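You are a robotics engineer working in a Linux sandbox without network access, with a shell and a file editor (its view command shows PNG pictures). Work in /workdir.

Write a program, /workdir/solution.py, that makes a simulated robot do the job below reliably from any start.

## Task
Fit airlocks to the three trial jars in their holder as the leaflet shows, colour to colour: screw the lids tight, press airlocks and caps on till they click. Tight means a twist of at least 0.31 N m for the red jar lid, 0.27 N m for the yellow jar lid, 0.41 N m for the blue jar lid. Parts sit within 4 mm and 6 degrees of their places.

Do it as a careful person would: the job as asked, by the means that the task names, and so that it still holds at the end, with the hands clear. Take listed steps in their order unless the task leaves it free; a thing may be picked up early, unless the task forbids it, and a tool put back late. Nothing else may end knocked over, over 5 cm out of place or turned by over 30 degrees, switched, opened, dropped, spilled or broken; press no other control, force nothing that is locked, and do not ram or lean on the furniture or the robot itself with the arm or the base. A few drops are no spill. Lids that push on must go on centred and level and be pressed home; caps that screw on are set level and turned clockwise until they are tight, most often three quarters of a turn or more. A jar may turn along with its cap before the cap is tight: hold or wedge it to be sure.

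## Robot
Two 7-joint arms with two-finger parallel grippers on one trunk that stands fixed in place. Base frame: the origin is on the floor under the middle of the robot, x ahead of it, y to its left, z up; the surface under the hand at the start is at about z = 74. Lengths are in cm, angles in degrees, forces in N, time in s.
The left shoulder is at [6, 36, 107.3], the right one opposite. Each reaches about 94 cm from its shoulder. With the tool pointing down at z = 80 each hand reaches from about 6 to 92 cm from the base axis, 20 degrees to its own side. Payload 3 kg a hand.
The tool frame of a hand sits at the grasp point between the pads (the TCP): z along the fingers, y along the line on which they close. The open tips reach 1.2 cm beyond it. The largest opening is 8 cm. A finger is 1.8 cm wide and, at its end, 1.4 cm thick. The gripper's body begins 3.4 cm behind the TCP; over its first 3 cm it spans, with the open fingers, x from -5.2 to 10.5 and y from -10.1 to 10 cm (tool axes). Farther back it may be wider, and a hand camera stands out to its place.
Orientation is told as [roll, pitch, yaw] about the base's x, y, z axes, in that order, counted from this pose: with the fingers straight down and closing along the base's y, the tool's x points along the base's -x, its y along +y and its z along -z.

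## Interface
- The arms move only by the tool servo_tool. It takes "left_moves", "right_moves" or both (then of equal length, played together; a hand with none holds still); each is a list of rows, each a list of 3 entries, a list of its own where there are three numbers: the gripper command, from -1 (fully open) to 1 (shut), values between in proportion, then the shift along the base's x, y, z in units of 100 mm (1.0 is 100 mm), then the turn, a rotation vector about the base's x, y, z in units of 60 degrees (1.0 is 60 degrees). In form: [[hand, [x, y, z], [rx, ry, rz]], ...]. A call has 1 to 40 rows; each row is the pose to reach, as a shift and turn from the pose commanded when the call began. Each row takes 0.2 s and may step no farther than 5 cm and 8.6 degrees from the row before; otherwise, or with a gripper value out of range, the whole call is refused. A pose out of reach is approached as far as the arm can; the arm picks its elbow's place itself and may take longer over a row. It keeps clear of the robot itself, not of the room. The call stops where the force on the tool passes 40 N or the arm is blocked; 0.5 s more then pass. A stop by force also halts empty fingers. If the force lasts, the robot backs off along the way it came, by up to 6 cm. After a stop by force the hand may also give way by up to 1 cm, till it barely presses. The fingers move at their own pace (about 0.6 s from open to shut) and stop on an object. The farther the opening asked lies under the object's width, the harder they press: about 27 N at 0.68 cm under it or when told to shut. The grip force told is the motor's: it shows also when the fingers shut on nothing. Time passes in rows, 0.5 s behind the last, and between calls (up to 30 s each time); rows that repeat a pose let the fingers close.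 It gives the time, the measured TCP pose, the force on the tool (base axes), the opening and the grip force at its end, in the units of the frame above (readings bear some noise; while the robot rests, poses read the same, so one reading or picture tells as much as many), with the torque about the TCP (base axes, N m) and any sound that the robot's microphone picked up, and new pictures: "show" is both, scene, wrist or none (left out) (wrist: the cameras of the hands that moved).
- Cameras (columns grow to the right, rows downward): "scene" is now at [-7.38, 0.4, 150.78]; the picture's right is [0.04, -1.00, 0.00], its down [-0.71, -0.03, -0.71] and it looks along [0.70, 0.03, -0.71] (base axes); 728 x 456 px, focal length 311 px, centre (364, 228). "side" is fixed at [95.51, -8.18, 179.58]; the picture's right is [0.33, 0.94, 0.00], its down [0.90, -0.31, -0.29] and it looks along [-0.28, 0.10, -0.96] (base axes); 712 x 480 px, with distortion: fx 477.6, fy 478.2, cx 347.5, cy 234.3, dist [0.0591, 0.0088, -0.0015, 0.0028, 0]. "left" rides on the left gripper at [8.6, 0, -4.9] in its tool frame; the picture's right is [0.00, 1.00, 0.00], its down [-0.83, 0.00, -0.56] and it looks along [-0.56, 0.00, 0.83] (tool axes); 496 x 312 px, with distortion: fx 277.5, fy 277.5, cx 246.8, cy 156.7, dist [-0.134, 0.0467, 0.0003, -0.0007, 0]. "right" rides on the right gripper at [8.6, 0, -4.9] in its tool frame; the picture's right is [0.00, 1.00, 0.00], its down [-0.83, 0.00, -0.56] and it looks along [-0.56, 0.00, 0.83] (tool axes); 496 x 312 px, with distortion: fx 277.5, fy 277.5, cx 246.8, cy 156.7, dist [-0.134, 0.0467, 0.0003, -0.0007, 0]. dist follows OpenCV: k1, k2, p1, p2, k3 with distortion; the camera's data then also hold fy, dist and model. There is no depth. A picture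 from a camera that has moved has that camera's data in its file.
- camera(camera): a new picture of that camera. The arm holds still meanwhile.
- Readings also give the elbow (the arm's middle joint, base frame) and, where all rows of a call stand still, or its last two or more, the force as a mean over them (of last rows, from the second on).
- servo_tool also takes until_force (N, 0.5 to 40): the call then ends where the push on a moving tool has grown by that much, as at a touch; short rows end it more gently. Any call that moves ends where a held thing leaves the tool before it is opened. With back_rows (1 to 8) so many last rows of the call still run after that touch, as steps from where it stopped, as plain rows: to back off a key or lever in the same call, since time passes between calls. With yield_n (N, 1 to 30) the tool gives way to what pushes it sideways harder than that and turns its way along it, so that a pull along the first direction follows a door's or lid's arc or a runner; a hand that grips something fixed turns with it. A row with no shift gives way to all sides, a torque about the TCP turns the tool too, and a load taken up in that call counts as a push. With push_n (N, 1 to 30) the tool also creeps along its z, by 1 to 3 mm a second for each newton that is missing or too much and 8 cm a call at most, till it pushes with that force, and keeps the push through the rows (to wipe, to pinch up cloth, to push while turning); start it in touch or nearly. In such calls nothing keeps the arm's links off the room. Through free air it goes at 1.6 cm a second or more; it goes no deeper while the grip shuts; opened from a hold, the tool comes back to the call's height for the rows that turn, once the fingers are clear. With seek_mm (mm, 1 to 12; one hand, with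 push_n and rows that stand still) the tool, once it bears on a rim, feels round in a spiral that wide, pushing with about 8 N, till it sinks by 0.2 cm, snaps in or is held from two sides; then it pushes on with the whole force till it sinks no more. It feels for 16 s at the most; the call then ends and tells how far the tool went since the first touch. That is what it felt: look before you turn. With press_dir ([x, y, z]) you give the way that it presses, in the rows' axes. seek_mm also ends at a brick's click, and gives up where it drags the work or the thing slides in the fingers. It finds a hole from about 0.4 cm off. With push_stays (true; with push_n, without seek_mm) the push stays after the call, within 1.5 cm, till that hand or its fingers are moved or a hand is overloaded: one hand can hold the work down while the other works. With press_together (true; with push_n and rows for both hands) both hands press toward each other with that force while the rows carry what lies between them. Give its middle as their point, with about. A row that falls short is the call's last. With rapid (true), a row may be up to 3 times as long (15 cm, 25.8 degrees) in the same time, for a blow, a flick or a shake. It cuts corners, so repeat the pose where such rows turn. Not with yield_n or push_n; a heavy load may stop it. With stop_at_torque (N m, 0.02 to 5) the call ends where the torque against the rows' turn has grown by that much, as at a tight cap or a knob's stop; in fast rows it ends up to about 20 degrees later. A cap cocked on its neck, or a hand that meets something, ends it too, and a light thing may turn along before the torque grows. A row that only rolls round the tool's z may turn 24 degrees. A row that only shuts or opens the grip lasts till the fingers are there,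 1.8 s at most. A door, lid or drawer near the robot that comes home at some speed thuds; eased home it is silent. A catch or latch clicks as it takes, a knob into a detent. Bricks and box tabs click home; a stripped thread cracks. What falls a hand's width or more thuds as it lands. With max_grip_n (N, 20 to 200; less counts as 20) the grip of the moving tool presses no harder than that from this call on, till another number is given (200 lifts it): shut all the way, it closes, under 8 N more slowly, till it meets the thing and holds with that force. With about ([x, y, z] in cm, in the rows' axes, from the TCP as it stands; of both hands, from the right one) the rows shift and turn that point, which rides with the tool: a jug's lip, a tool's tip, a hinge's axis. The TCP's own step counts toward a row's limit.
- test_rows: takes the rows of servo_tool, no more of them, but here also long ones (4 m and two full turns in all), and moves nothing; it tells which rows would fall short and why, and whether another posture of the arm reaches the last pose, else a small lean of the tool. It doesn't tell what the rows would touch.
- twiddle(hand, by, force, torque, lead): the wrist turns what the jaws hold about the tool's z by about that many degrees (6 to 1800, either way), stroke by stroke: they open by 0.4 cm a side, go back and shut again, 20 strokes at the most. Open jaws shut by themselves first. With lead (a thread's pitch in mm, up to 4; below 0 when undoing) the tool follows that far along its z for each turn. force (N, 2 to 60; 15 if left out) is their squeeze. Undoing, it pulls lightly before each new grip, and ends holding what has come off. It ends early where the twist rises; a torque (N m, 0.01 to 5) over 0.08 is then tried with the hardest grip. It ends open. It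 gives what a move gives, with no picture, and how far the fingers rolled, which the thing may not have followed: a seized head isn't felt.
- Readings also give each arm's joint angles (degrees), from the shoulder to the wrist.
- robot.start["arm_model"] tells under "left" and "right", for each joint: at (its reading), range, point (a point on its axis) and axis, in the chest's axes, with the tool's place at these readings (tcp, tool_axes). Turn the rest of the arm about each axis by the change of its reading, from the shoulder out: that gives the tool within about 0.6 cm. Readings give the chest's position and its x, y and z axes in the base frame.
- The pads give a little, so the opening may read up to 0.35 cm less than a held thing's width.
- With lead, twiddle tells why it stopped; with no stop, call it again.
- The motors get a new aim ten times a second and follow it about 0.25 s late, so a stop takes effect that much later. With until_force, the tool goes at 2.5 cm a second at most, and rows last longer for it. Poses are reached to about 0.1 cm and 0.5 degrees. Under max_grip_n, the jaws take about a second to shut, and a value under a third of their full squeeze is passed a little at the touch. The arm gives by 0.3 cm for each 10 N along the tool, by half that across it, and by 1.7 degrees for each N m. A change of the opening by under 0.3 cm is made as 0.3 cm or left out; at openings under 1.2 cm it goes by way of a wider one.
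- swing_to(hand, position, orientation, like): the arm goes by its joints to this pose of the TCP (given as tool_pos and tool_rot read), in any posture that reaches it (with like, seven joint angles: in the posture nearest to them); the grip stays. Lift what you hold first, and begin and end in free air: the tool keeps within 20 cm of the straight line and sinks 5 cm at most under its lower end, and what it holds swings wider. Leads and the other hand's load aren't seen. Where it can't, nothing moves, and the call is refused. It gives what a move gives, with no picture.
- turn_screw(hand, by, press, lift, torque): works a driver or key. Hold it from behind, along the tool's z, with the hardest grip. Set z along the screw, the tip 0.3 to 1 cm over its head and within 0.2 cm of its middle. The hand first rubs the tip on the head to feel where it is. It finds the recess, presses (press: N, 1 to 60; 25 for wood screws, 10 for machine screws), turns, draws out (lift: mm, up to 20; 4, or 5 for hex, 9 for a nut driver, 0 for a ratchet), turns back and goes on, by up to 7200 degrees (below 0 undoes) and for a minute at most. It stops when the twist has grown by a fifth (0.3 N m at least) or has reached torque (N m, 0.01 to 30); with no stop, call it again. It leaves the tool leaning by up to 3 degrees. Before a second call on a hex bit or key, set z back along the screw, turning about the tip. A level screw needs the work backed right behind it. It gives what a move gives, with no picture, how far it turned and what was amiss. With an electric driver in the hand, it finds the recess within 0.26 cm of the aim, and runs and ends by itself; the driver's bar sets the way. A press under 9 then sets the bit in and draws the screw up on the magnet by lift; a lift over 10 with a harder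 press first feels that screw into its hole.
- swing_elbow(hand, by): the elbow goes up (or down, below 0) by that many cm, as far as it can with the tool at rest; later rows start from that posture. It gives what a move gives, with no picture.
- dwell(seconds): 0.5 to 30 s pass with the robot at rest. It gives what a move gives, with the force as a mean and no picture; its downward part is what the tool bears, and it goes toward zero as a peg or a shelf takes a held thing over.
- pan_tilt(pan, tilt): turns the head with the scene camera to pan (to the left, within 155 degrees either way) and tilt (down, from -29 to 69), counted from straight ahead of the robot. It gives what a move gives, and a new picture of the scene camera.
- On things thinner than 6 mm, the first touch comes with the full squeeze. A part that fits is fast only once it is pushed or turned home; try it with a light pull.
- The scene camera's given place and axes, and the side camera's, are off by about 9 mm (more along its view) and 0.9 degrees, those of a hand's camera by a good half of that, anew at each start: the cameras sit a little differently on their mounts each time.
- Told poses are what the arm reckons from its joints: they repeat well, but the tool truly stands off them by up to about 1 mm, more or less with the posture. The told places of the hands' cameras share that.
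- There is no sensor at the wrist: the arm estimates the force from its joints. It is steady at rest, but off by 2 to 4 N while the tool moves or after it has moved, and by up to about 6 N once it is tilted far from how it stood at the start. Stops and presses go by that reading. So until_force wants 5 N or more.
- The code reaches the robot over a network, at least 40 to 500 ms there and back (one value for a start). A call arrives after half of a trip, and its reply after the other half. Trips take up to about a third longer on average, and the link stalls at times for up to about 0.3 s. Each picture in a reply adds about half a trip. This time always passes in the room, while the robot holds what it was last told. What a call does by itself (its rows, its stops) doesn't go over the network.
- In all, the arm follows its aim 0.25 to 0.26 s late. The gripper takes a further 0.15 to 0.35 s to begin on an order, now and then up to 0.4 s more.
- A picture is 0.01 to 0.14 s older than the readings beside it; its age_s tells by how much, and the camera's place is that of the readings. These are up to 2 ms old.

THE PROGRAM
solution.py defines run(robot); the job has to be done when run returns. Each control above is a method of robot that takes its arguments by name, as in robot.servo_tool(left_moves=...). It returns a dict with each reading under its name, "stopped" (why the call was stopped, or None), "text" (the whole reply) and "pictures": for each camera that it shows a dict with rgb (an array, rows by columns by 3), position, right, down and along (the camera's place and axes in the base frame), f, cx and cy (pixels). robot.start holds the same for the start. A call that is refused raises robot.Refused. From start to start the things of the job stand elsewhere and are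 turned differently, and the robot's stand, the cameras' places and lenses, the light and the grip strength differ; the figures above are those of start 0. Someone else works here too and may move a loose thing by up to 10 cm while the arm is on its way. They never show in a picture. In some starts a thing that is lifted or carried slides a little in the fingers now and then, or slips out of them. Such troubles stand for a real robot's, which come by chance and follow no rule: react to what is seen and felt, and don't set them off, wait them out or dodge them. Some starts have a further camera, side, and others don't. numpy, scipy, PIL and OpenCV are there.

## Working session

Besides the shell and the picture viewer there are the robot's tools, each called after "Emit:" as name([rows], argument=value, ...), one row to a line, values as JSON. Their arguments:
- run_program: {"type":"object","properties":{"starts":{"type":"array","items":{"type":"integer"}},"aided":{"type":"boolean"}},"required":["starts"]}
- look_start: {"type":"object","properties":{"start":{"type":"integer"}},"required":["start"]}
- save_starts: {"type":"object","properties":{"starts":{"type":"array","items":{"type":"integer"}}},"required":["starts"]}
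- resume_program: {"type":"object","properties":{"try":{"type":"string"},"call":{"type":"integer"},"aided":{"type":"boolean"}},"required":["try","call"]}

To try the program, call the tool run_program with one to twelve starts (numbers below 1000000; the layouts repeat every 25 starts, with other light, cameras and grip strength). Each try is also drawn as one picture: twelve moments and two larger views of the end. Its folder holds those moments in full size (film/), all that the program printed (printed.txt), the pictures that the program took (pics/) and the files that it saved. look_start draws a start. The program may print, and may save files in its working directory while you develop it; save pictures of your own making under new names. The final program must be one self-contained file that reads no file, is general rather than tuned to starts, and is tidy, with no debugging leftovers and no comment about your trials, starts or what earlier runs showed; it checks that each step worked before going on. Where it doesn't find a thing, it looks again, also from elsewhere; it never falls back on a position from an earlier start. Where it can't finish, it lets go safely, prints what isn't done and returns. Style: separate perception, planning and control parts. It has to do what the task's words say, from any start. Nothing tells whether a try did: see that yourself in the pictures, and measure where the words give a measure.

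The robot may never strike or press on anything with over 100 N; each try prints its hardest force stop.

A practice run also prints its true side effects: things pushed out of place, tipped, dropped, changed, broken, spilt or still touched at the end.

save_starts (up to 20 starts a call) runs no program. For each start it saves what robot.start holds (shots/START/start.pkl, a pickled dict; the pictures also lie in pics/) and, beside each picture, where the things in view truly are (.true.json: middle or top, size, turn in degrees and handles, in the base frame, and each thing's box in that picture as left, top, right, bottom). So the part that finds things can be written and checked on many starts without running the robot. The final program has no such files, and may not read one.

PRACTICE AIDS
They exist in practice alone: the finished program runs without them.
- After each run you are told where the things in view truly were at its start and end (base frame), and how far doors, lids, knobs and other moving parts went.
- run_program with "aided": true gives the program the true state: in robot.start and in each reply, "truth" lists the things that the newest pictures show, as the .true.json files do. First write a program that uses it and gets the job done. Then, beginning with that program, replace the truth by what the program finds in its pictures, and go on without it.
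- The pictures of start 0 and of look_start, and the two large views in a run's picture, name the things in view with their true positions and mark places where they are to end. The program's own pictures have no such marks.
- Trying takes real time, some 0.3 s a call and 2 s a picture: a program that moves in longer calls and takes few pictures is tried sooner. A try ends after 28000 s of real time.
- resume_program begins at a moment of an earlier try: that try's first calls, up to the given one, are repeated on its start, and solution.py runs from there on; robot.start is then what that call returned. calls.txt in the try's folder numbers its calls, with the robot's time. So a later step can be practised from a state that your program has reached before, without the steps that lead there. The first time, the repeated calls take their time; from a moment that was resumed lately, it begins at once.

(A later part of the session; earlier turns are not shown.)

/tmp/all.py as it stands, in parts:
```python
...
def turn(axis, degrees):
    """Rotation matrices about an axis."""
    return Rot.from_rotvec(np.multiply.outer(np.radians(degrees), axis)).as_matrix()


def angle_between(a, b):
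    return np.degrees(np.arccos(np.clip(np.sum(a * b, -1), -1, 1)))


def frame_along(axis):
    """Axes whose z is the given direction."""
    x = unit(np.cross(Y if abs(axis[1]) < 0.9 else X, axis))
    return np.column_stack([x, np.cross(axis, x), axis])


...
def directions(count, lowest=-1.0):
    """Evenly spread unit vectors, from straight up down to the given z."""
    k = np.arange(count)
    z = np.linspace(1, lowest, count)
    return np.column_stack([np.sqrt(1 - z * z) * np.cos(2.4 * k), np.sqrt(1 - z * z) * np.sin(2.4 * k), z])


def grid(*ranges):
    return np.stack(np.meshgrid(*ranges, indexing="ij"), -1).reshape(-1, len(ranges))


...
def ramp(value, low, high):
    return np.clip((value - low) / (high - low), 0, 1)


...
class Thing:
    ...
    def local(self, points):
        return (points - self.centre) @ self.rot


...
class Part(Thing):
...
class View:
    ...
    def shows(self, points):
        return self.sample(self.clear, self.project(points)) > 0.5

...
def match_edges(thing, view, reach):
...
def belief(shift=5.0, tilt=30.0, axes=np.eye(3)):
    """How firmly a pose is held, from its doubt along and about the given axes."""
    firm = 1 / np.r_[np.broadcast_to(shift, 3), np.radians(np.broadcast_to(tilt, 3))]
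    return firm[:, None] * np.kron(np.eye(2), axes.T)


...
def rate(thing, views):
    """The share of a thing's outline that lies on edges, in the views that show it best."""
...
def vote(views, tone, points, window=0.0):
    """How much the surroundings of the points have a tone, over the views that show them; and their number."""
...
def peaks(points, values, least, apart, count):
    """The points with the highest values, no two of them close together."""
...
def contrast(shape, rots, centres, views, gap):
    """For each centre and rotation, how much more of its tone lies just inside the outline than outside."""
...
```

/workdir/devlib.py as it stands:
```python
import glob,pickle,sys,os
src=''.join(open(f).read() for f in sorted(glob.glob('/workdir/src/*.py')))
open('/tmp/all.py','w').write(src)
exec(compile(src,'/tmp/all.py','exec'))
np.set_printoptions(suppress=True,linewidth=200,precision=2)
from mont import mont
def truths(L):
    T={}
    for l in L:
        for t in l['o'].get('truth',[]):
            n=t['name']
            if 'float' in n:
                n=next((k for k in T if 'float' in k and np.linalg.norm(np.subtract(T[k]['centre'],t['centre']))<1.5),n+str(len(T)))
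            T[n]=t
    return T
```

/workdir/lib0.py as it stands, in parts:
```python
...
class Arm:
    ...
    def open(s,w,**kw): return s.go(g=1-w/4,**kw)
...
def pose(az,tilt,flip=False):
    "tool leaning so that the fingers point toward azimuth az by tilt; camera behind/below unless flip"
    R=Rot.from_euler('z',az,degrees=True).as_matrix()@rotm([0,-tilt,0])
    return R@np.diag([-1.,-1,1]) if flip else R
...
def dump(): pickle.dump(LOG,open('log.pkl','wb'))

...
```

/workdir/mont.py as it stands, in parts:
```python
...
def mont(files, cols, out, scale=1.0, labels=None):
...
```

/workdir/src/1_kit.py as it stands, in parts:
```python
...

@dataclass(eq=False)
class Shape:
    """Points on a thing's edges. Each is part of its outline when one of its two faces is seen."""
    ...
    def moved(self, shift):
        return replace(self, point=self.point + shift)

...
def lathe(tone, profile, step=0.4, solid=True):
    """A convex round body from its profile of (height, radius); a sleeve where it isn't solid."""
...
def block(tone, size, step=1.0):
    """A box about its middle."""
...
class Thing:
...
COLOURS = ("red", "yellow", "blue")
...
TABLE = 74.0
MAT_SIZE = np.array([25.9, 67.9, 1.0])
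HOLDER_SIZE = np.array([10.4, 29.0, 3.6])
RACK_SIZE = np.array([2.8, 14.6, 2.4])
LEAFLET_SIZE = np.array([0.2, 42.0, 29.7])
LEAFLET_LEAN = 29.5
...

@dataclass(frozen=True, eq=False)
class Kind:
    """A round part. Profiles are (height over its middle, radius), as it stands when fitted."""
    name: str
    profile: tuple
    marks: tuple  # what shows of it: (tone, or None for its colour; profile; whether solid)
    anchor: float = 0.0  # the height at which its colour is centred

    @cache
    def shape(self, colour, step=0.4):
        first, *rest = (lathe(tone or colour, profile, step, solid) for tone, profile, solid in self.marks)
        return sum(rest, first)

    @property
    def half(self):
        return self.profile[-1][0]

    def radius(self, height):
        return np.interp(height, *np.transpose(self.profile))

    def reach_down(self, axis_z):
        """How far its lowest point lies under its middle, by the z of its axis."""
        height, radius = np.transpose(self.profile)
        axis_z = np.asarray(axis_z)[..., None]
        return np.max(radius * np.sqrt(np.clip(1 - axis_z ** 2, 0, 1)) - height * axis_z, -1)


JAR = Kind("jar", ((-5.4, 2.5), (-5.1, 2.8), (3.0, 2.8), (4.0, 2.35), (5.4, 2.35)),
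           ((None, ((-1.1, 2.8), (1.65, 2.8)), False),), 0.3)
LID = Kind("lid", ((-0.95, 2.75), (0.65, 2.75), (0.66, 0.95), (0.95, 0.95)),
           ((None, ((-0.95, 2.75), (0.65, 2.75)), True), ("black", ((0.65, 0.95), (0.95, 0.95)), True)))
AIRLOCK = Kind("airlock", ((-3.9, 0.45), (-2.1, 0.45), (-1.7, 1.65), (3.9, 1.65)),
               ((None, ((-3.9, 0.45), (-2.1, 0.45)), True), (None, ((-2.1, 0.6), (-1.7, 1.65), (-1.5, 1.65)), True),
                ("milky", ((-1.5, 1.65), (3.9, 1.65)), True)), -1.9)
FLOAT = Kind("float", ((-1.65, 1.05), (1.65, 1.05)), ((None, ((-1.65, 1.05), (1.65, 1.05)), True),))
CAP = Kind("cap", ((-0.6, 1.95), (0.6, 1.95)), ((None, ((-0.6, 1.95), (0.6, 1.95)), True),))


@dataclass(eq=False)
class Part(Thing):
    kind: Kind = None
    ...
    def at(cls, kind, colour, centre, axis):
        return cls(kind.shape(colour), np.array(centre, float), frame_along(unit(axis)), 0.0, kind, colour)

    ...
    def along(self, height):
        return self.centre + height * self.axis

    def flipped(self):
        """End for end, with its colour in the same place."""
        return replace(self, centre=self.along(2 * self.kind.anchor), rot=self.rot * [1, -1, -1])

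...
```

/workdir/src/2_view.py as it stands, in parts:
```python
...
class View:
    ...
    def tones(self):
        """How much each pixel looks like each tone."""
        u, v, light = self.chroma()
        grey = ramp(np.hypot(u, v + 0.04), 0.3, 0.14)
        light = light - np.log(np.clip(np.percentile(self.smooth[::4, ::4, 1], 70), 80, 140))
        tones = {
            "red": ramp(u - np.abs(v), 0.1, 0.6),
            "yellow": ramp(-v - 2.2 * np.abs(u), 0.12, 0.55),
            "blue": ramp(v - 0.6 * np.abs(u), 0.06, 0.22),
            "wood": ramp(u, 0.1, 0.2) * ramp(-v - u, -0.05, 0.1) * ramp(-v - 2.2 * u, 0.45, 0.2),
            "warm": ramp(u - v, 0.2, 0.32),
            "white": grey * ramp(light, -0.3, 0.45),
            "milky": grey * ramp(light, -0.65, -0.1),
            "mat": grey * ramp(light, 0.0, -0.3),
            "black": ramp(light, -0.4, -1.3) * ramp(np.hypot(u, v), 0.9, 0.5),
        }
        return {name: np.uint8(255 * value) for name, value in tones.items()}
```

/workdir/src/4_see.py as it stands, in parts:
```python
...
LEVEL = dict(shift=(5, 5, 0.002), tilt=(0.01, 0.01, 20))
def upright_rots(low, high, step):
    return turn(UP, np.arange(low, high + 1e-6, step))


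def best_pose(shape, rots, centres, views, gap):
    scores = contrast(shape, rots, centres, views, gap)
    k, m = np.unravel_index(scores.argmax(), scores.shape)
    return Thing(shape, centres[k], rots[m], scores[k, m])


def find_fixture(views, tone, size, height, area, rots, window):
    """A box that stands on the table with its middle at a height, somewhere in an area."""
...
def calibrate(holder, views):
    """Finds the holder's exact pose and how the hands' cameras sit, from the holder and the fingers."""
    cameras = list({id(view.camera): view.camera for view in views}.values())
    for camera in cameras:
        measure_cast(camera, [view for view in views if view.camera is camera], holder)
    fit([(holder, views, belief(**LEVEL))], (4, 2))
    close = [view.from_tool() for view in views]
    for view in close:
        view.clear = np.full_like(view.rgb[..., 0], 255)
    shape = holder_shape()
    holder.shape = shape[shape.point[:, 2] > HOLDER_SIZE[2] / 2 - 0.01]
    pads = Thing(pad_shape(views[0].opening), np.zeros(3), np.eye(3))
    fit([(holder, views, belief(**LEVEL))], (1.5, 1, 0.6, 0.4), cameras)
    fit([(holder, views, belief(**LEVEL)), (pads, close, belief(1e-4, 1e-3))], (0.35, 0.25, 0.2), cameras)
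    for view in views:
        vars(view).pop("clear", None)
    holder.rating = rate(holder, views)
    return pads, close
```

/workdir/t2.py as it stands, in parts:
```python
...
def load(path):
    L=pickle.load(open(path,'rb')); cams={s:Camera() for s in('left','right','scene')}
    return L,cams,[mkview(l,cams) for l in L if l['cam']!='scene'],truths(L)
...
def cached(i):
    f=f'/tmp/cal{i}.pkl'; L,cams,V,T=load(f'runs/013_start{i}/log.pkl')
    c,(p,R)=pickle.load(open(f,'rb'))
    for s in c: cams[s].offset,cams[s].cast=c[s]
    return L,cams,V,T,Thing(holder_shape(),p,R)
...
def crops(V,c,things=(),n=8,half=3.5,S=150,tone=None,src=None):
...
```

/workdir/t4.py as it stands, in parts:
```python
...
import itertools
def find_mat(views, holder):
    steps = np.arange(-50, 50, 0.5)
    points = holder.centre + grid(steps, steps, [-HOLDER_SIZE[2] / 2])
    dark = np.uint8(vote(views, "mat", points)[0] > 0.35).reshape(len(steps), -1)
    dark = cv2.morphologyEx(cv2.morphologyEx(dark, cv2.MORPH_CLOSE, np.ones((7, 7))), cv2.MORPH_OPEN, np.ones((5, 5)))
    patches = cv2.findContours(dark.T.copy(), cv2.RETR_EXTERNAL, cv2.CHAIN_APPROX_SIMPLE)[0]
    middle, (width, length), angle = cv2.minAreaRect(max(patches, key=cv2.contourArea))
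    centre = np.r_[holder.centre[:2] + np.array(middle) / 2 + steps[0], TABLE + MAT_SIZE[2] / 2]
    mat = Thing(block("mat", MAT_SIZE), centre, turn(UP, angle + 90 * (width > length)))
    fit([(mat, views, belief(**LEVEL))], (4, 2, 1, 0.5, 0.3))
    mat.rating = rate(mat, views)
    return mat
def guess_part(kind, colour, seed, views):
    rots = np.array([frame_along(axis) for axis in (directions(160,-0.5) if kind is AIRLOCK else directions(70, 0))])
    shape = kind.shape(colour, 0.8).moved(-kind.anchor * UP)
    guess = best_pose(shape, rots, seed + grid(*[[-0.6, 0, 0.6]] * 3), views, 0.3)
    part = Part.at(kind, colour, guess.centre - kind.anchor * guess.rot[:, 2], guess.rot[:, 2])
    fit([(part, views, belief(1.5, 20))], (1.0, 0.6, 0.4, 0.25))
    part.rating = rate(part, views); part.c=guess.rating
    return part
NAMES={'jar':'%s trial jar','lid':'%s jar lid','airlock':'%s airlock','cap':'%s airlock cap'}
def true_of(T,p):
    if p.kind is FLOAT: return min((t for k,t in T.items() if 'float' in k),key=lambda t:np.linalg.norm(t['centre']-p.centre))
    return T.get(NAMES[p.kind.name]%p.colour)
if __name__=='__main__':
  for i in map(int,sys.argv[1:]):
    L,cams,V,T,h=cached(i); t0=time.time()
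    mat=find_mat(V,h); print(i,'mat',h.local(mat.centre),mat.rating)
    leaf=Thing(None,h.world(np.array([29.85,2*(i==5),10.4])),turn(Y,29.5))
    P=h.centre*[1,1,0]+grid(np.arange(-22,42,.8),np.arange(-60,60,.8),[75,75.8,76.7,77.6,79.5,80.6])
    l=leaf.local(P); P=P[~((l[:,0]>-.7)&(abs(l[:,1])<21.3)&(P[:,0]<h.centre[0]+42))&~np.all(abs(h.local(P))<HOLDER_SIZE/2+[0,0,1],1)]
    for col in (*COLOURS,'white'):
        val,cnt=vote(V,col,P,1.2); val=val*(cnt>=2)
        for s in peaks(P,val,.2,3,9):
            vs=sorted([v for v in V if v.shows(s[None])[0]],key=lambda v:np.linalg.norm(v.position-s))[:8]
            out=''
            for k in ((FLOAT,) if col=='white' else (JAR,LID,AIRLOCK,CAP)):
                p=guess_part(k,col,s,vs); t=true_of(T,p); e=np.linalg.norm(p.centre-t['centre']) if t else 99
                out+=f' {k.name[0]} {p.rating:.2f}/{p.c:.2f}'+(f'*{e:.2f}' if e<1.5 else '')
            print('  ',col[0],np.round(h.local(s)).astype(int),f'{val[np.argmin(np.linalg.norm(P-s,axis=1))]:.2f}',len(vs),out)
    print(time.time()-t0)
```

View /workdir/v/a.png

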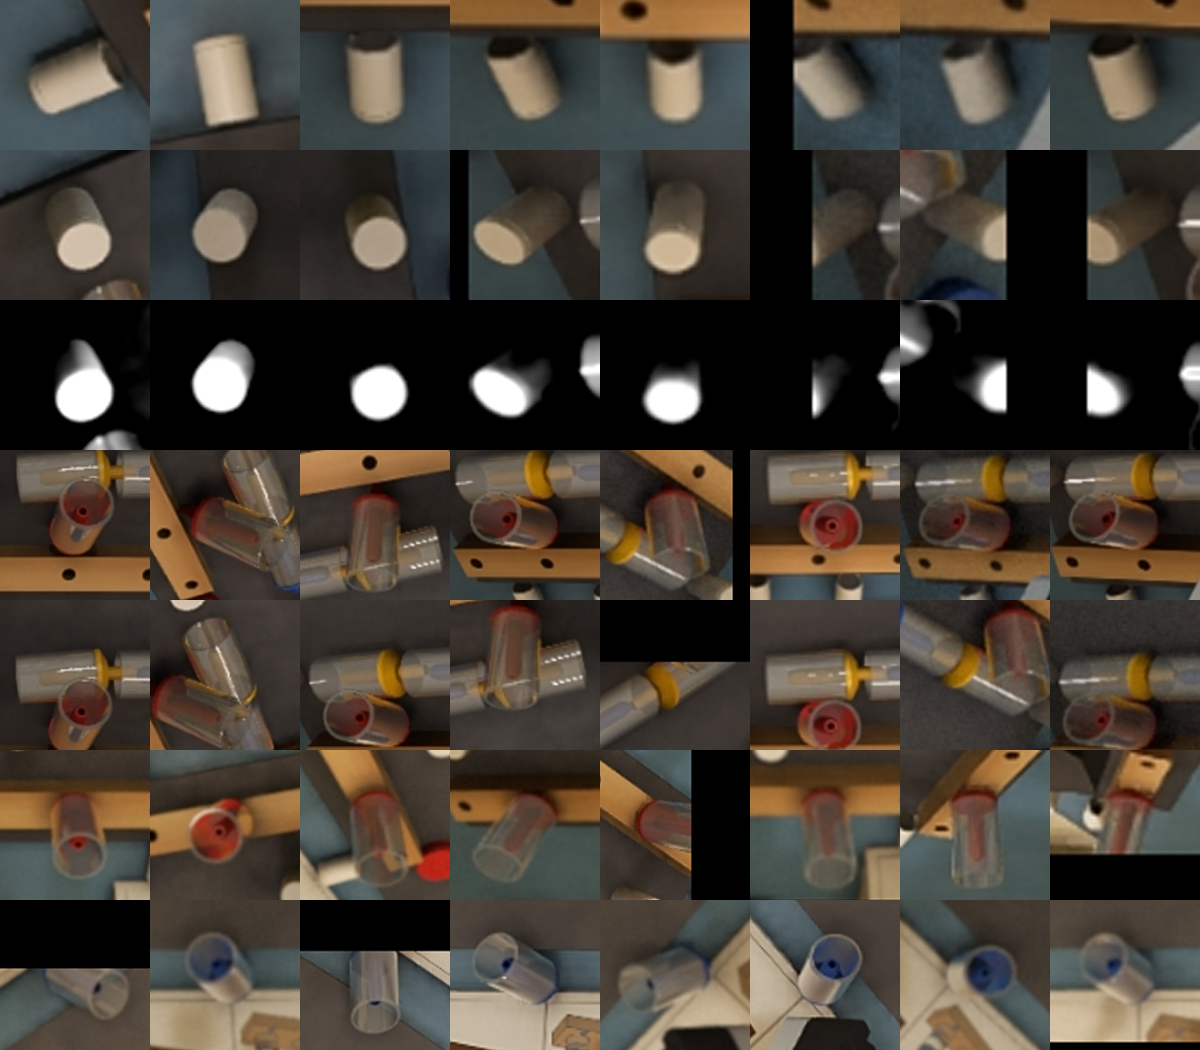

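```bash
cd /workdir && cat > t1.py <<'E'
from t4 import *
# residuals of the profiles against edges, with the true height and tilt held
import collections
acc=collections.defaultdict(list)
for i in (0,1,2,3,5,20):
    L,cams,V,T,h=cached(i)
    for n,t in T.items():
        for k in (JAR,LID,CAP,AIRLOCK,FLOAT):
            col=n.split()[0]
            if not(('float' in n and k is FLOAT) or (k is not FLOAT and n==NAMES[k.name]%col)): continue
            if t['tilt'] not in (0,90): continue
            c=np.array(t['centre']); vs=sorted([v for v in V if v.shows(c[None])[0]],key=lambda v:np.linalg.norm(v.position-c))[:8]
            best=None
            for ax in ([UP] if t['tilt']==0 else [turn(UP,t['yaw']+s)@X for s in(90,-90)]):
                p=Part.at(k,col,c,ax); fit([(p,vs,belief((.1,.1,.002),(.01,.01,2)))],(.3,.25)); p.rating=rate(p,vs)
                if best is None or p.rating>best.rating: best=p
            p=best
            for v in vs:
                e=match_edges(p,v,.4)
                if e is None: continue
                for q,nn,o,w in zip(p.local(e.point),e.normal@p.rot,e.offset,e.weight):
                    if w>.5:
                        r=np.hypot(*q[:2]); end=abs(nn[2])>.5
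                        lev=[x for m in k.marks for x,_ in m[1]]; j=min(lev,key=lambda x:abs(x-q[2]))
                        acc[(k.name,t['tilt'],(j if abs(j-q[2])<1e-3 else 'side'),round(r,1),'ax' if end else 'rad')].append(o)
for k,a in sorted(acc.items(),key=str):
    if len(a)>25: print(k,f'{np.median(a):.3f} ~{np.std(a):.2f} {len(a)}')
E
python t1.py
```

```text
('airlock', 0, 'side', np.float64(1.6), 'rad') -0.003 ~0.12 65
('airlock', 0, 'side', np.float64(1.7), 'rad') -0.029 ~0.13 68
('airlock', 0, 3.9, np.float64(1.6), 'ax') -0.024 ~0.10 30
('airlock', 90, 'side', np.float64(0.4), 'rad') -0.025 ~0.11 245
('airlock', 90, 'side', np.float64(0.5), 'rad') -0.015 ~0.15 233
('airlock', 90, 'side', np.float64(0.9), 'ax') 0.090 ~0.11 66
('airlock', 90, 'side', np.float64(1.4), 'ax') 0.013 ~0.10 67
('airlock', 90, 'side', np.float64(1.6), 'rad') -0.093 ~0.16 968
('airlock', 90, 'side', np.float64(1.7), 'rad') -0.086 ~0.16 889
('airlock', 90, -1.5, np.float64(1.6), 'ax') -0.087 ~0.18 573
('airlock', 90, -1.5, np.float64(1.6), 'rad') -0.031 ~0.17 99
('airlock', 90, -1.5, np.float64(1.7), 'ax') -0.125 ~0.19 499
('airlock', 90, -1.5, np.float64(1.7), 'rad') -0.060 ~0.17 92
('airlock', 90, -1.7, np.float64(1.6), 'ax') -0.039 ~0.16 178
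('airlock', 90, -1.7, np.float64(1.6), 'rad') -0.032 ~0.10 63
('airlock', 90, -1.7, np.float64(1.7), 'ax') -0.023 ~0.15 190
('airlock', 90, -1.7, np.float64(1.7), 'rad') -0.056 ~0.14 67
('airlock', 90, -2.1, np.float64(0.4), 'ax') 0.061 ~0.24 45
('airlock', 90, -2.1, np.float64(0.5), 'ax') 0.052 ~0.27 56
('airlock', 90, -2.1, np.float64(0.6), 'ax') 0.056 ~0.11 40
('airlock', 90, -3.9, np.float64(0.4), 'ax') -0.072 ~0.12 105
('airlock', 90, -3.9, np.float64(0.5), 'ax') -0.045 ~0.12 112
('airlock', 90, 3.9, np.float64(1.6), 'ax') -0.077 ~0.12 367
('airlock', 90, 3.9, np.float64(1.6), 'rad') -0.161 ~0.16 78
('airlock', 90, 3.9, np.float64(1.7), 'ax') -0.086 ~0.12 365
('airlock', 90, 3.9, np.float64(1.7), 'rad') -0.117 ~0.16 80
('cap', 0, 'side', np.float64(1.9), 'rad') -0.075 ~0.07 218
('cap', 0, 'side', np.float64(2.0), 'rad') -0.071 ~0.08 195
('cap', 0, -0.6, np.float64(1.9), 'ax') -0.054 ~0.08 223
('cap', 0, -0.6, np.float64(1.9), 'rad') -0.078 ~0.13 564
('cap', 0, -0.6, np.float64(2.0), 'ax') -0.045 ~0.09 179
('cap', 0, -0.6, np.float64(2.0), 'rad') -0.069 ~0.12 517
('cap', 0, 0.6, np.float64(1.9), 'ax') -0.053 ~0.07 357
('cap', 0, 0.6, np.float64(1.9), 'rad') -0.046 ~0.05 563
('cap', 0, 0.6, np.float64(2.0), 'ax') -0.049 ~0.07 285
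('cap', 0, 0.6, np.float64(2.0), 'rad') -0.044 ~0.05 494
('float', 0, 'side', np.float64(1.0), 'rad') -0.022 ~0.10 526
('float', 0, 'side', np.float64(1.1), 'rad') -0.017 ~0.11 483
('float', 0, -1.65, np.float64(1.0), 'ax') -0.045 ~0.08 29
('float', 0, -1.65, np.float64(1.0), 'rad') -0.043 ~0.10 121
('float', 0, -1.65, np.float64(1.1), 'ax') -0.063 ~0.10 28
('float', 0, -1.65, np.float64(1.1), 'rad') -0.030 ~0.10 89
('float', 0, 1.65, np.float64(1.0), 'ax') 0.008 ~0.05 142
('float', 0, 1.65, np.float64(1.0), 'rad') -0.006 ~0.04 205
('float', 0, 1.65, np.float64(1.1), 'ax') 0.012 ~0.05 113
('float', 0, 1.65, np.float64(1.1), 'rad') -0.003 ~0.04 157
('float', 90, 'side', np.float64(1.0), 'rad') -0.019 ~0.12 413
('float', 90, 'side', np.float64(1.1), 'rad') -0.020 ~0.10 380
('float', 90, -1.65, np.float64(1.0), 'ax') -0.038 ~0.15 127
('float', 90, -1.65, np.float64(1.1), 'ax') -0.047 ~0.12 82
('float', 90, 1.65, np.float64(1.0), 'ax') -0.022 ~0.11 128
('float', 90, 1.65, np.float64(1.0), 'rad') -0.074 ~0.12 45
('float', 90, 1.65, np.float64(1.1), 'ax') -0.023 ~0.12 110
('float', 90, 1.65, np.float64(1.1), 'rad') -0.054 ~0.08 33
('jar', 0, 'side', np.float64(2.8), 'rad') 0.038 ~0.07 826
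('jar', 0, -1.1, np.float64(2.8), 'ax') -0.148 ~0.06 880
('jar', 0, -1.1, np.float64(2.8), 'rad') -0.047 ~0.08 1231
('jar', 0, 1.65, np.float64(2.8), 'ax') 0.015 ~0.05 1010
('jar', 0, 1.65, np.float64(2.8), 'rad') -0.002 ~0.09 711
('jar', 90, 'side', np.float64(2.8), 'rad') 0.020 ~0.11 142
('jar', 90, -1.1, np.float64(2.8), 'ax') -0.053 ~0.06 231
('jar', 90, 1.65, np.float64(2.8), 'ax') -0.034 ~0.07 219
('jar', 90, 1.65, np.float64(2.8), 'rad') -0.021 ~0.07 104
('lid', 0, 'side', np.float64(2.7), 'rad') -0.051 ~0.08 331
('lid', 0, 'side', np.float64(2.8), 'rad') -0.048 ~0.08 407
('lid', 0, -0.95, np.float64(2.7), 'ax') -0.086 ~0.09 289
('lid', 0, -0.95, np.float64(2.7), 'rad') -0.123 ~0.13 626
('lid', 0, -0.95, np.float64(2.8), 'ax') -0.081 ~0.09 334
('lid', 0, -0.95, np.float64(2.8), 'rad') -0.133 ~0.14 708
('lid', 0, 0.65, np.float64(0.9), 'ax') 0.022 ~0.04 99
('lid', 0, 0.65, np.float64(0.9), 'rad') -0.013 ~0.05 231
('lid', 0, 0.65, np.float64(1.0), 'ax') 0.016 ~0.05 120
('lid', 0, 0.65, np.float64(1.0), 'rad') -0.007 ~0.04 210
('lid', 0, 0.65, np.float64(2.7), 'ax') -0.088 ~0.07 354
('lid', 0, 0.65, np.float64(2.7), 'rad') -0.059 ~0.05 655
('lid', 0, 0.65, np.float64(2.8), 'ax') -0.091 ~0.07 441
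('lid', 0, 0.65, np.float64(2.8), 'rad') -0.064 ~0.05 692
('lid', 0, 0.95, np.float64(0.9), 'ax') -0.072 ~0.05 119
('lid', 0, 0.95, np.float64(0.9), 'rad') -0.041 ~0.05 238
('lid', 0, 0.95, np.float64(1.0), 'ax') -0.070 ~0.06 89
('lid', 0, 0.95, np.float64(1.0), 'rad') -0.044 ~0.05 205
```

```bash
cd /workdir && python - <<'E'
import pickle
for r in ('005_start0','017_start0'):
    L=pickle.load(open(f'runs/{r}/log.pkl','rb')); print(r,[(l['cam'],l['tag']) for l in L])
E
ls runs/016_start0/pics runs/014_start0/pics runs/006_start0/pics
```

```text
005_start0 [('left', 'jar'), ('left', 'jar'), ('left', 'jar'), ('left', 'ljar'), ('left', 'lid'), ('left', 'lid'), ('left', 'lid'), ('right', 'air'), ('right', 'air'), ('right', 'air'), ('right', 'air'), ('right', 'float'), ('right', 'cap')]
017_start0 [('right', 'held'), ('right', 'held'), ('right', 'held')]
runs/006_start0/pics:
000_left.json
000_left.png
000_right.json
000_right.png
000_scene.json
000_scene.png
000_side.json
000_side.png
007_left.json
007_left.png
020_left.json
020_left.png
035_left.json
035_left.png
035_scene.json
035_scene.png

runs/014_start0/pics:
000_left.json
000_left.png
000_right.json
000_right.png
000_scene.json
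000_scene.png
000_side.json
000_side.png
038_right.json
038_right.png
038_scene.json
038_scene.png
042_left.json
042_left.png
042_scene.json
042_scene.png
043_side.json
043_side.png
055_side.json
055_side.png

runs/016_start0/pics:
066_right.json
066_right.png
069_right.json
069_right.png
069_scene.json
069_scene.png
086_right.json
086_right.png
091_right.json
091_right.png
093_right.json
093_right.png
095_right.json
095_right.png
097_right.json
097_right.png
102_right.json
102_right.png
104_right.json
104_right.png
120_right.json
120_right.png
124_right.json
124_right.png
```

```bash
cd /workdir && cat > t1.py <<'E'
from t4 import *
L,cams,V,T=load('runs/005_start0/log.pkl'); c0=cached(0)[1]
for s in c0: cams[s].offset,cams[s].cast=c0[s].offset,c0[s].cast
ims=[]
def one(v,n,half,kind,col,ax=UP):
    c=np.array(T[n]['centre']); return crops([v],c,[Part.at(kind,col,c,ax)],n=1,half=half,S=300)
print(list(T))
for k,n,half,kind,col in((0,'red trial jar',7,JAR,'red'),(1,'red trial jar',7,JAR,'red'),(5,'yellow jar lid',3.5,LID,'yellow'),(6,'yellow jar lid',3.5,LID,'yellow'),(7,'red airlock',5,AIRLOCK,'red'),(8,'red airlock',5,AIRLOCK,'red'),(12,'yellow airlock cap',3,CAP,'yellow')):
    ims+=one(V[k],n,half,kind,col)
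ims+=[cv2.resize(V[k].rgb[:,:,::-1],(300,189)) for k in (3,9,10)]
mont(ims,5,'v/a.png')
E
rm -f v/a.png; python t1.py
```

```text
['red trial jar', 'white float1', 'yellow trial jar', 'white float3', 'blue trial jar', 'white float5', 'red jar lid', 'red airlock', 'red airlock cap', 'yellow jar lid', 'yellow airlock', 'yellow airlock cap', 'blue jar lid', 'blue airlock', 'blue airlock cap', 'jar holder', 'airlock leaflet', 'straining cloth', 'grey board']
```

View /workdir/v/a.png

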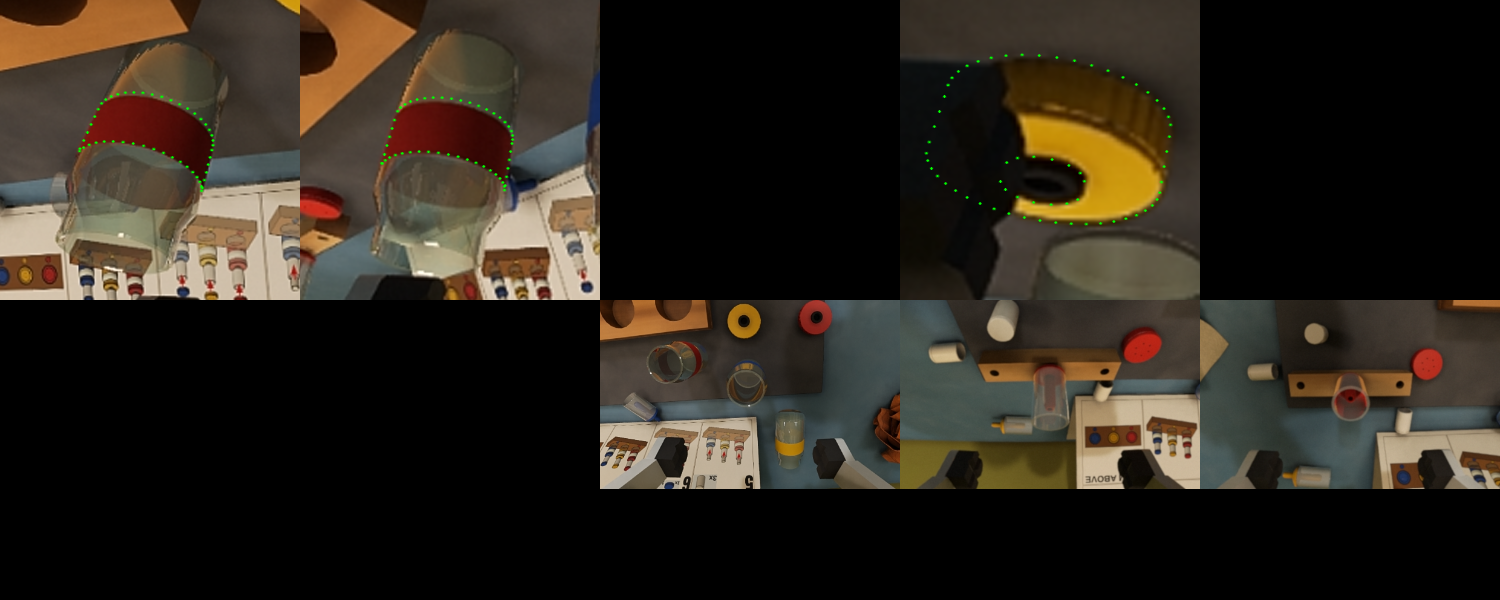

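```bash
cd /workdir && python - <<'E'
s=open('src/1_kit.py').read()
a=s.index('@dataclass(frozen=True, eq=False)\nclass Kind'); b=s.index('@dataclass(eq=False)\nclass Part')
s=s[:a]+'''@dataclass(frozen=True, eq=False)
class Kind:
    """A round part. Profiles are (height over its middle, radius), as it stands when fitted."""
    name: str
    profile: tuple
    marks: tuple  # what shows of it: (tone, or None for its colour; profile; whether solid)
    patch: float  # the size of its coloured patch
    anchor: float = 0.0  # the height at which that patch is centred

    @cache
    def shape(self, colour, step=0.4):
        first, *rest = (lathe(tone or colour, profile, step, solid) for tone, profile, solid in self.marks)
        return sum(rest, first)

    @property
    def half(self):
        return self.profile[-1][0]

    @property
    def widest(self):
        return max(radius for _, radius in self.profile)

    def radius(self, height):
        return np.interp(height, *np.transpose(self.profile))

    def reach_down(self, axis_z):
        """How far its lowest point lies under its middle, by the z of its axis."""
        height, radius = np.transpose(self.profile)
        axis_z = np.asarray(axis_z)[..., None]
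        return np.max(radius * np.sqrt(np.clip(1 - axis_z ** 2, 0, 1)) - height * axis_z, -1)


JAR = Kind("jar", ((-5.4, 2.5), (-5.1, 2.8), (3.0, 2.8), (4.0, 2.35), (5.4, 2.35)),
           ((None, ((-0.9, 2.83), (1.67, 2.83)), False),), 3.5, 0.4)
LID = Kind("lid", ((-0.95, 2.75), (0.65, 2.75), (0.66, 0.95), (0.95, 0.95)),
           ((None, ((-0.92, 2.68), (0.59, 2.69)), True), ("black", ((0.63, 0.94), (0.88, 0.93)), True)), 4.5)
AIRLOCK = Kind("airlock", ((-3.9, 0.45), (-2.2, 0.45), (-1.7, 1.65), (3.9, 1.65)),
               ((None, ((-3.85, 0.43), (-2.2, 0.43)), True), (None, ((-2.2, 0.6), (-1.7, 1.62), (-1.55, 1.62)), True),
                ("milky", ((-1.55, 1.58), (3.83, 1.58)), True)), 1.8, -1.9)
FLOAT = Kind("float", ((-1.65, 1.05), (1.65, 1.05)), ((None, ((-1.62, 1.03), (1.65, 1.04)), True),), 1.8)
CAP = Kind("cap", ((-0.6, 1.95), (0.6, 1.95)), ((None, ((-0.58, 1.89), (0.57, 1.9)), True),), 3.2)


'''+s[b:]
open('src/1_kit.py','w').write(s)
s=open('src/2_view.py').read()
s=s.replace('"white": grey * ramp(light, -0.3, 0.45),','"white": grey * ramp(light, -0.7, 0.4),')
open('src/2_view.py','w').write(s)
s=open('src/4_see.py').read()
s=s.replace("    return pads, close\n","")
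s+='''

def find_mat(views, holder):
    """The dark mat that the holder stands on."""
    steps = np.arange(-50, 50, 0.5)
    points = holder.centre + grid(steps, steps, [-HOLDER_SIZE[2] / 2])
    dark = np.uint8(vote(views, "mat", points)[0] > 0.35).reshape(len(steps), -1).T
    dark = cv2.morphologyEx(cv2.morphologyEx(dark, cv2.MORPH_CLOSE, np.ones((7, 7))), cv2.MORPH_OPEN, np.ones((5, 5)))
    patches = cv2.findContours(dark, cv2.RETR_EXTERNAL, cv2.CHAIN_APPROX_SIMPLE)[0]
    if not patches:
        return None
    middle, (width, length), angle = cv2.minAreaRect(max(patches, key=cv2.contourArea))
    centre = np.r_[holder.centre[:2] + np.array(middle) / 2 + steps[0], TABLE + MAT_SIZE[2] / 2]
    mat = Thing(block("mat", MAT_SIZE), centre, turn(UP, angle + 90 * (width > length)))
    fit([(mat, views, belief(**LEVEL))], (4, 2, 1, 0.5, 0.3))
    mat.rating = rate(mat, views)
    return mat


@dataclass
class Bench:
    """What is known of the workplace."""
    holder: Thing
    mat: Thing
    rack: Thing
    leaflet: Thing
    clutter: np.ndarray = None
    parts: list = field(default_factory=list)

    def floors(self, point, doubt=0.0):
        """The heights of what a thing near a point may lie on."""
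        inside = np.min(MAT_SIZE[:2] / 2 - np.abs(self.mat.local(point)[:2]))
        return [TABLE] * int(inside < doubt) + [TABLE + MAT_SIZE[2]] * int(inside >= -doubt)

    def free(self, points, parts):
        """Which points lie in no fixture and none of the parts, and not behind the leaflet."""
        sheet = self.leaflet.local(points)
        free = (sheet[:, 0] < -1) | (np.abs(sheet[:, 1]) > LEAFLET_SIZE[1] / 2 + 0.3)
        free &= np.any(np.abs(self.holder.local(points)) > HOLDER_SIZE / 2 + UP, 1)
        for part in parts:
            free &= part.distance(points) > 0.6
        return free


def find_fixtures(views, holder):
    """The bench, or None if one of its fixtures isn't made out."""
    area = holder.centre + grid(np.arange(-25, 45), np.arange(-50, 50), [0])
    area = area[np.any(np.abs(holder.local(area)) > HOLDER_SIZE / 2 + 3, 1), :2]
    rack = find_fixture(views, "wood", RACK_SIZE, TABLE + 2.2, area, upright_rots(-90, 90, 10), 2.5)
    leaning = upright_rots(-45, 45, 5) @ turn(Y, LEAFLET_LEAN)
    leaflet = find_fixture(views, "white", LEAFLET_SIZE, TABLE + 13.05, area, leaning, 15)
    fixtures = find_mat(views, holder), rack, leaflet
    return Bench(holder, *fixtures) if all(thing and thing.rating > 0.3 for thing in fixtures) else None


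def nearest_views(views, point, count=8):
    showing = [view for view in views if view.shows(point[None])[0]]
    return sorted(showing, key=lambda view: np.linalg.norm(view.position - point))[:count]


def rests(kind, bench, point):
    """The ways to rest flat near a point: (rotations, height of the middle)."""
    ways = []
    for floor in bench.floors(point, 1.5):
        ways.append((np.eye(3)[None], floor + kind.half))
        if kind.half > kind.widest:
            ways.append((upright_rots(0, 350, 10) @ turn(Y, 90), floor + kind.widest))
    if kind is AIRLOCK:
        ways[0] = np.eye(3)[None], TABLE + 5.3  # it stands only with its stem in the rack
    return [(rots, z) for rots, z in ways if abs(z + kind.anchor * rots[0, 2, 2] - point[2]) < 2.2]


def guess_poses(kind, colour, seed, bench, views):
    """Likely poses of a part whose colour lies at the seed, each with the belief in it."""
    shape, guesses = kind.shape(colour, 0.7).moved(-kind.anchor * UP), []
    for rots, z in rests(kind, bench, seed):
        centres = grid(*(seed[:2, None] + np.arange(-1.2, 1.3, 0.4)), [z + kind.anchor * rots[0, 2, 2]])
        guesses.append((best_pose(shape, rots, centres, views, 0.3), belief((1, 1, 0.01), (0.05, 0.05, 20))))
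    axes = directions(240, -0.45) if kind is AIRLOCK else directions(80, 0)
    rots, centres = np.array([frame_along(axis) for axis in axes]), seed + grid(*[[-0.6, 0, 0.6]] * 3)
    lowest = centres[:, 2:] - kind.anchor * axes[:, 2] - kind.reach_down(axes[:, 2])
    floors = bench.floors(seed, kind.half + 2)
    scores = contrast(shape, rots, centres, views, 0.3) - 0.15 * np.abs(lowest - np.clip(lowest, floors[0], floors[-1]))
    for axis in peaks(axes, scores.max(0), -1, 0.6, 3 if kind is AIRLOCK else 1):
        k = np.argmax(axes @ axis)
        guesses.append((Thing(shape, centres[scores[:, k].argmax()], rots[k]), belief(1, 15)))
    return [(Part.at(kind, colour, pose.centre - kind.anchor * pose.rot[:, 2], pose.rot[:, 2]), firm) for pose, firm in guesses]


def explain(kind, colour, seed, bench, views):
    """The pose that best explains the pictures at a seed. Poses that float or sink are rated down."""
    views, found = nearest_views(views, seed), []
    for part, firm in guess_poses(kind, colour, seed, bench, views):
        fit([(part, views, firm)], (0.8, 0.5, 0.35, 0.25))
        lowest = part.centre[2] - kind.reach_down(part.axis[2])
        gap = min(abs(lowest - floor) for floor in bench.floors(part.centre, kind.half + 1))
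        part.rating = rate(part, views) - (0 if firm[2, 2] > 10 else 0.03 + min(0.15 * gap, 0.12))
        found.append(part)
    return max(found, key=lambda part: part.rating)


def find_parts(bench, views, kind, colour, count, area):
    """The best places for parts of one sort in an area, apart from the parts that are known."""
    heights = {JAR: (2.8, 3.8, 5.8, 6.8), LID: (1.2, 2.2), AIRLOCK: (1.6, 2.6, 3.4), CAP: (0.8, 1.8), FLOAT: (1, 1.8, 2.6)}
    points = np.concatenate([np.c_[area, np.full(len(area), TABLE + z)] for z in heights[kind]])
    points = points[bench.free(points, bench.parts)]
    inner, shown = vote(views, colour, points, kind.patch)
    patch = (inner - vote(views, colour, points, 2.2 * kind.patch)[0]) * (shown >= 2)
    seeds = peaks(points, patch, 0.03, 2.5, 2 * count + (5 if kind is AIRLOCK else 2))
    found = []
    for part in sorted((explain(kind, colour, seed, bench, views) for seed in seeds), key=lambda part: -part.rating):
        if bench.free(part.along(kind.anchor)[None], bench.parts + found)[0]:
            found.append(part)
    return found
'''
open('src/4_see.py','w').write(s)
s=open('src/1_kit.py').read()
s=s.replace('''    def flipped(self):''','''    def distance(self, points):
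        """About how far the points lie outside of it."""
        local = self.local(points)
        radial = np.hypot(local[..., 0], local[..., 1]) - self.kind.radius(local[..., 2])
        return np.maximum(radial, np.abs(local[..., 2]) - self.kind.half)

    def flipped(self):''')
open('src/1_kit.py','w').write(s)
E
cat > t5.py <<'E'
from t2 import *
NAMES={'jar':'%s trial jar','lid':'%s jar lid','airlock':'%s airlock','cap':'%s airlock cap'}
def true_of(T,p):
    if p.kind is FLOAT: return min((t for k,t in T.items() if 'float' in k),key=lambda t:np.linalg.norm(t['centre']-p.centre))
    return T.get(NAMES[p.kind.name]%p.colour)
def desc(T,p):
    t=true_of(T,p); e=p.centre-t['centre'] if t else np.full(3,9)
    return f' {p.rating:.2f}'+(f'*{np.linalg.norm(e):.2f} t{angle_between(p.axis,UP):.0f}/{t["tilt"]}' if np.linalg.norm(e)<2 else '')
if __name__=='__main__':
  for i in map(int,sys.argv[1:]):
    L,cams,V,T,h=cached(i); t0=time.time(); B=find_fixtures(V,h); print(i)
    area=h.centre[:2]+grid(np.arange(-22,42,.6),np.arange(-60,60,.6))
    for k in (CAP,LID,JAR,AIRLOCK,FLOAT):
      out=''
      for col in (COLOURS if k is not FLOAT else ('white',)):
        n=3 if k is FLOAT else 1
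        F=find_parts(B,V,k,col,n,area); B.parts+=F[:n]
        out+=' |'+''.join(desc(T,p) for p in F[:n+2])
      print('  ',k.name,out)
    print('  ',round(time.time()-t0)); pickle.dump([(p.kind.name,p.colour,p.centre,p.axis) for p in B.parts],open(f'/tmp/parts{i}.pkl','wb'))
E
(python t5.py 0 1 2 > /tmp/o1 2>&1 & python t5.py 3 5 20 > /tmp/o2 2>&1; wait; cat /tmp/o1 /tmp/o2)
```

```text
0
   cap  | 0.88*0.05 t0/0 0.29 | 0.74*0.04 t0/0 0.27 | 0.86*0.07 t0/0 0.35 0.26
   lid  | 0.89*0.08 t0/0 | 0.81*0.09 t0/0 0.37 | 0.78*0.12 t22/22
   jar  | 0.78*0.06 t0/0 0.25 0.11 | 0.74*0.83 t90/90 0.18 0.17 | 0.80*0.08 t0/0 0.14
   airlock  | 0.37*0.03 t0/0 0.10 0.10 | 0.09 0.09 0.09 | 0.21 0.18 0.08
   float  | 0.81*0.07 t0/0 0.74*0.12 t90/90 0.68*0.08 t90/90 0.49 0.43
   34
1
   cap  | 0.88*0.03 t0/0 0.41 | 0.85*0.08 t0/0 0.27 0.26 | 0.84*0.01 t0/0 0.28
   lid  | 0.89*0.06 t22/21 | 0.86*0.08 t0/0 0.37 0.15 | 0.85*0.06 t0/0
   jar  | 0.18*1.42 t32/0 0.14 | 0.78*0.88 t90/90 0.17 0.14 | 0.74*0.16 t0/0 0.19 0.18
   airlock  | 0.53*0.11 t90/90 | 0.47*0.24 t90/90 0.11 0.11 | 0.41*0.11 t83/80 0.15 0.09
   float  | 0.94*0.07 t0/0 0.83*0.05 t0/0 0.79*0.05 t90/90
   38
2
   cap  | 0.93*0.01 t0/0 0.27 | 0.90*0.03 t0/0 0.31 0.24 | 0.84*0.01 t0/0 0.40 0.39
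   lid  | 0.93*0.05 t0/0 | 0.88*0.05 t0/0 0.19 | 0.88*0.06 t0/0 0.18
   jar  | 0.78*0.08 t0/0 0.20 0.18 | 0.23 0.19 0.16 | 0.19 0.17 0.15
   airlock  | 0.61*0.12 t90/90 0.12 0.10 | 0.48*0.07 t90/90 0.09 0.09 | 0.33*0.13 t107/105 0.17
   float  | 0.87*0.05 t0/0 0.76*0.06 t90/90 0.72*0.06 t0/0 0.36
   36
3
   cap  | 0.86*0.05 t0/0 0.29 0.27 | 0.76*0.15 t21/23 0.27 0.25 | 0.73*0.06 t16/18 0.29 0.25
   lid  | 0.89*0.05 t0/0 | 0.78*0.05 t0/0 0.38 | 0.83*0.08 t0/0
   jar  | 0.19 0.10 | 0.75*0.12 t90/90 0.19 0.17 | 0.77*0.09 t0/0 0.18 0.12
   airlock  | 0.43*0.15 t90/90 0.19 0.16 | 0.56*0.13 t90/90 0.15 0.11 | 0.40*0.33 t90/90 0.15 0.15
   float  | 0.84*0.06 t0/0 0.83*0.10 t0/0 0.74*0.07 t0/0 0.55 0.36
   37
5
   cap  | 0.92*0.05 t0/0 0.31 | 0.66*0.59 t21/0 0.28 | 0.79*0.03 t0/0 0.35 0.17
   lid  | 0.89*0.08 t0/0 | 0.80*0.07 t0/0 0.08 | 0.77*0.14 t11/11
   jar  | 0.76*0.14 t0/0 0.19 0.09 | 0.23 0.16 0.13 | 0.75*0.16 t0/0 0.22 0.13
   airlock  | 0.52*0.05 t90/90 0.10 0.09 | 0.61*0.14 t90/90 0.13 0.09 | 0.47*0.21 t90/90 0.10
   float  | 0.92*0.06 t0/0 0.86*0.06 t90/90 0.77*0.06 t90/90 0.38 0.33
   34
20
   cap  | 0.83*0.07 t0/0 0.33 | 0.81*0.11 t0/0 0.32 0.24 | 0.85*0.11 t0/0 0.27
   lid  | 0.82*0.13 t0/0 | 0.79*0.13 t0/0 0.07 | 0.85*0.14 t0/0
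   jar  | 0.71*0.15 t0/0 0.23 0.14 | 0.29 0.23 0.15 | 0.77*0.10 t0/0 0.20 0.13
   airlock  | 0.16 0.11 0.09 | 0.18 0.10 0.08 | 0.45*0.09 t90/90 0.12 0.11
   float  | 0.76*0.10 t0/0 0.71*0.14 t90/90 0.66*0.20 t90/90 0.46 0.42
   41
```

```bash
cd /workdir && cat > t1.py <<'E'
from t5 import *
ims=[]
for i,n,k,axs in ((0,'yellow airlock',AIRLOCK,None),(0,'blue airlock',AIRLOCK,1),(20,'red airlock',AIRLOCK,1),(20,'yellow airlock',AIRLOCK,None),(5,'yellow airlock cap',CAP,None)):
    L,cams,V,T,h=cached(i); t=T[n]; c=np.array(t['centre']); col=n.split()[0]; vs=nearest_views(V,c)
    P=[Part.at(k,col,c,turn(UP,t['yaw']+s)@turn(Y,t['tilt'])@UP) for s in range(0,360,15)]
    for p in P: fit([(p,vs,belief(.05,10))],(.5,.3)); p.rating=rate(p,vs)
    p=max(P,key=lambda p:p.rating); print(i,n,len(vs),p.rating,p.axis,t['yaw'],t['tilt'],h.local(c))
    A=p.along(k.anchor)[None]; print('  vote',vote(V,col,A,k.patch),vote(V,col,A,2.2*k.patch)[0])
    ims+=crops(V,c,[p],half=5 if k is AIRLOCK else 3,n=4)+crops(V,c,half=5 if k is AIRLOCK else 3,n=3,tone=col)+crops(V,c,half=5,n=2,tone='milky')
mont(ims,9,'v/a.png')
E
rm -f v/a.png; python t1.py
```

```text
0 yellow airlock 6 0.528259987537343 [ 0.16  0.98 -0.06] -5.0 90 [ 30.23 -32.44  -1.1 ]
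  vote (array([0.36]), array([6.])) [0.14]
0 blue airlock 8 0.2704383913862239 [-0.82 -0.34  0.46] 15.0 61 [19.03 -0.94 -0.5 ]
  vote (array([0.28]), array([15.])) [0.19]
20 red airlock 8 0.28004983930936933 [-0.64  0.09  0.76] -139.0 41 [  9.72 -24.77   1.4 ]
  vote (array([0.25]), array([10.])) [0.19]
20 yellow airlock 8 0.4257752873378027 [ 0.1  -0.99 -0.03] 4.0 90 [  6.72 -24.67  -0.2 ]
  vote (array([0.38]), array([11.])) [0.17]
5 yellow airlock cap 3 0.6631434695984993 [-0.01 -0.02  1.  ] -18.0 0 [ -6.63 -36.03  -2.2 ]
  vote (array([0.72]), array([3.])) [0.2]
```

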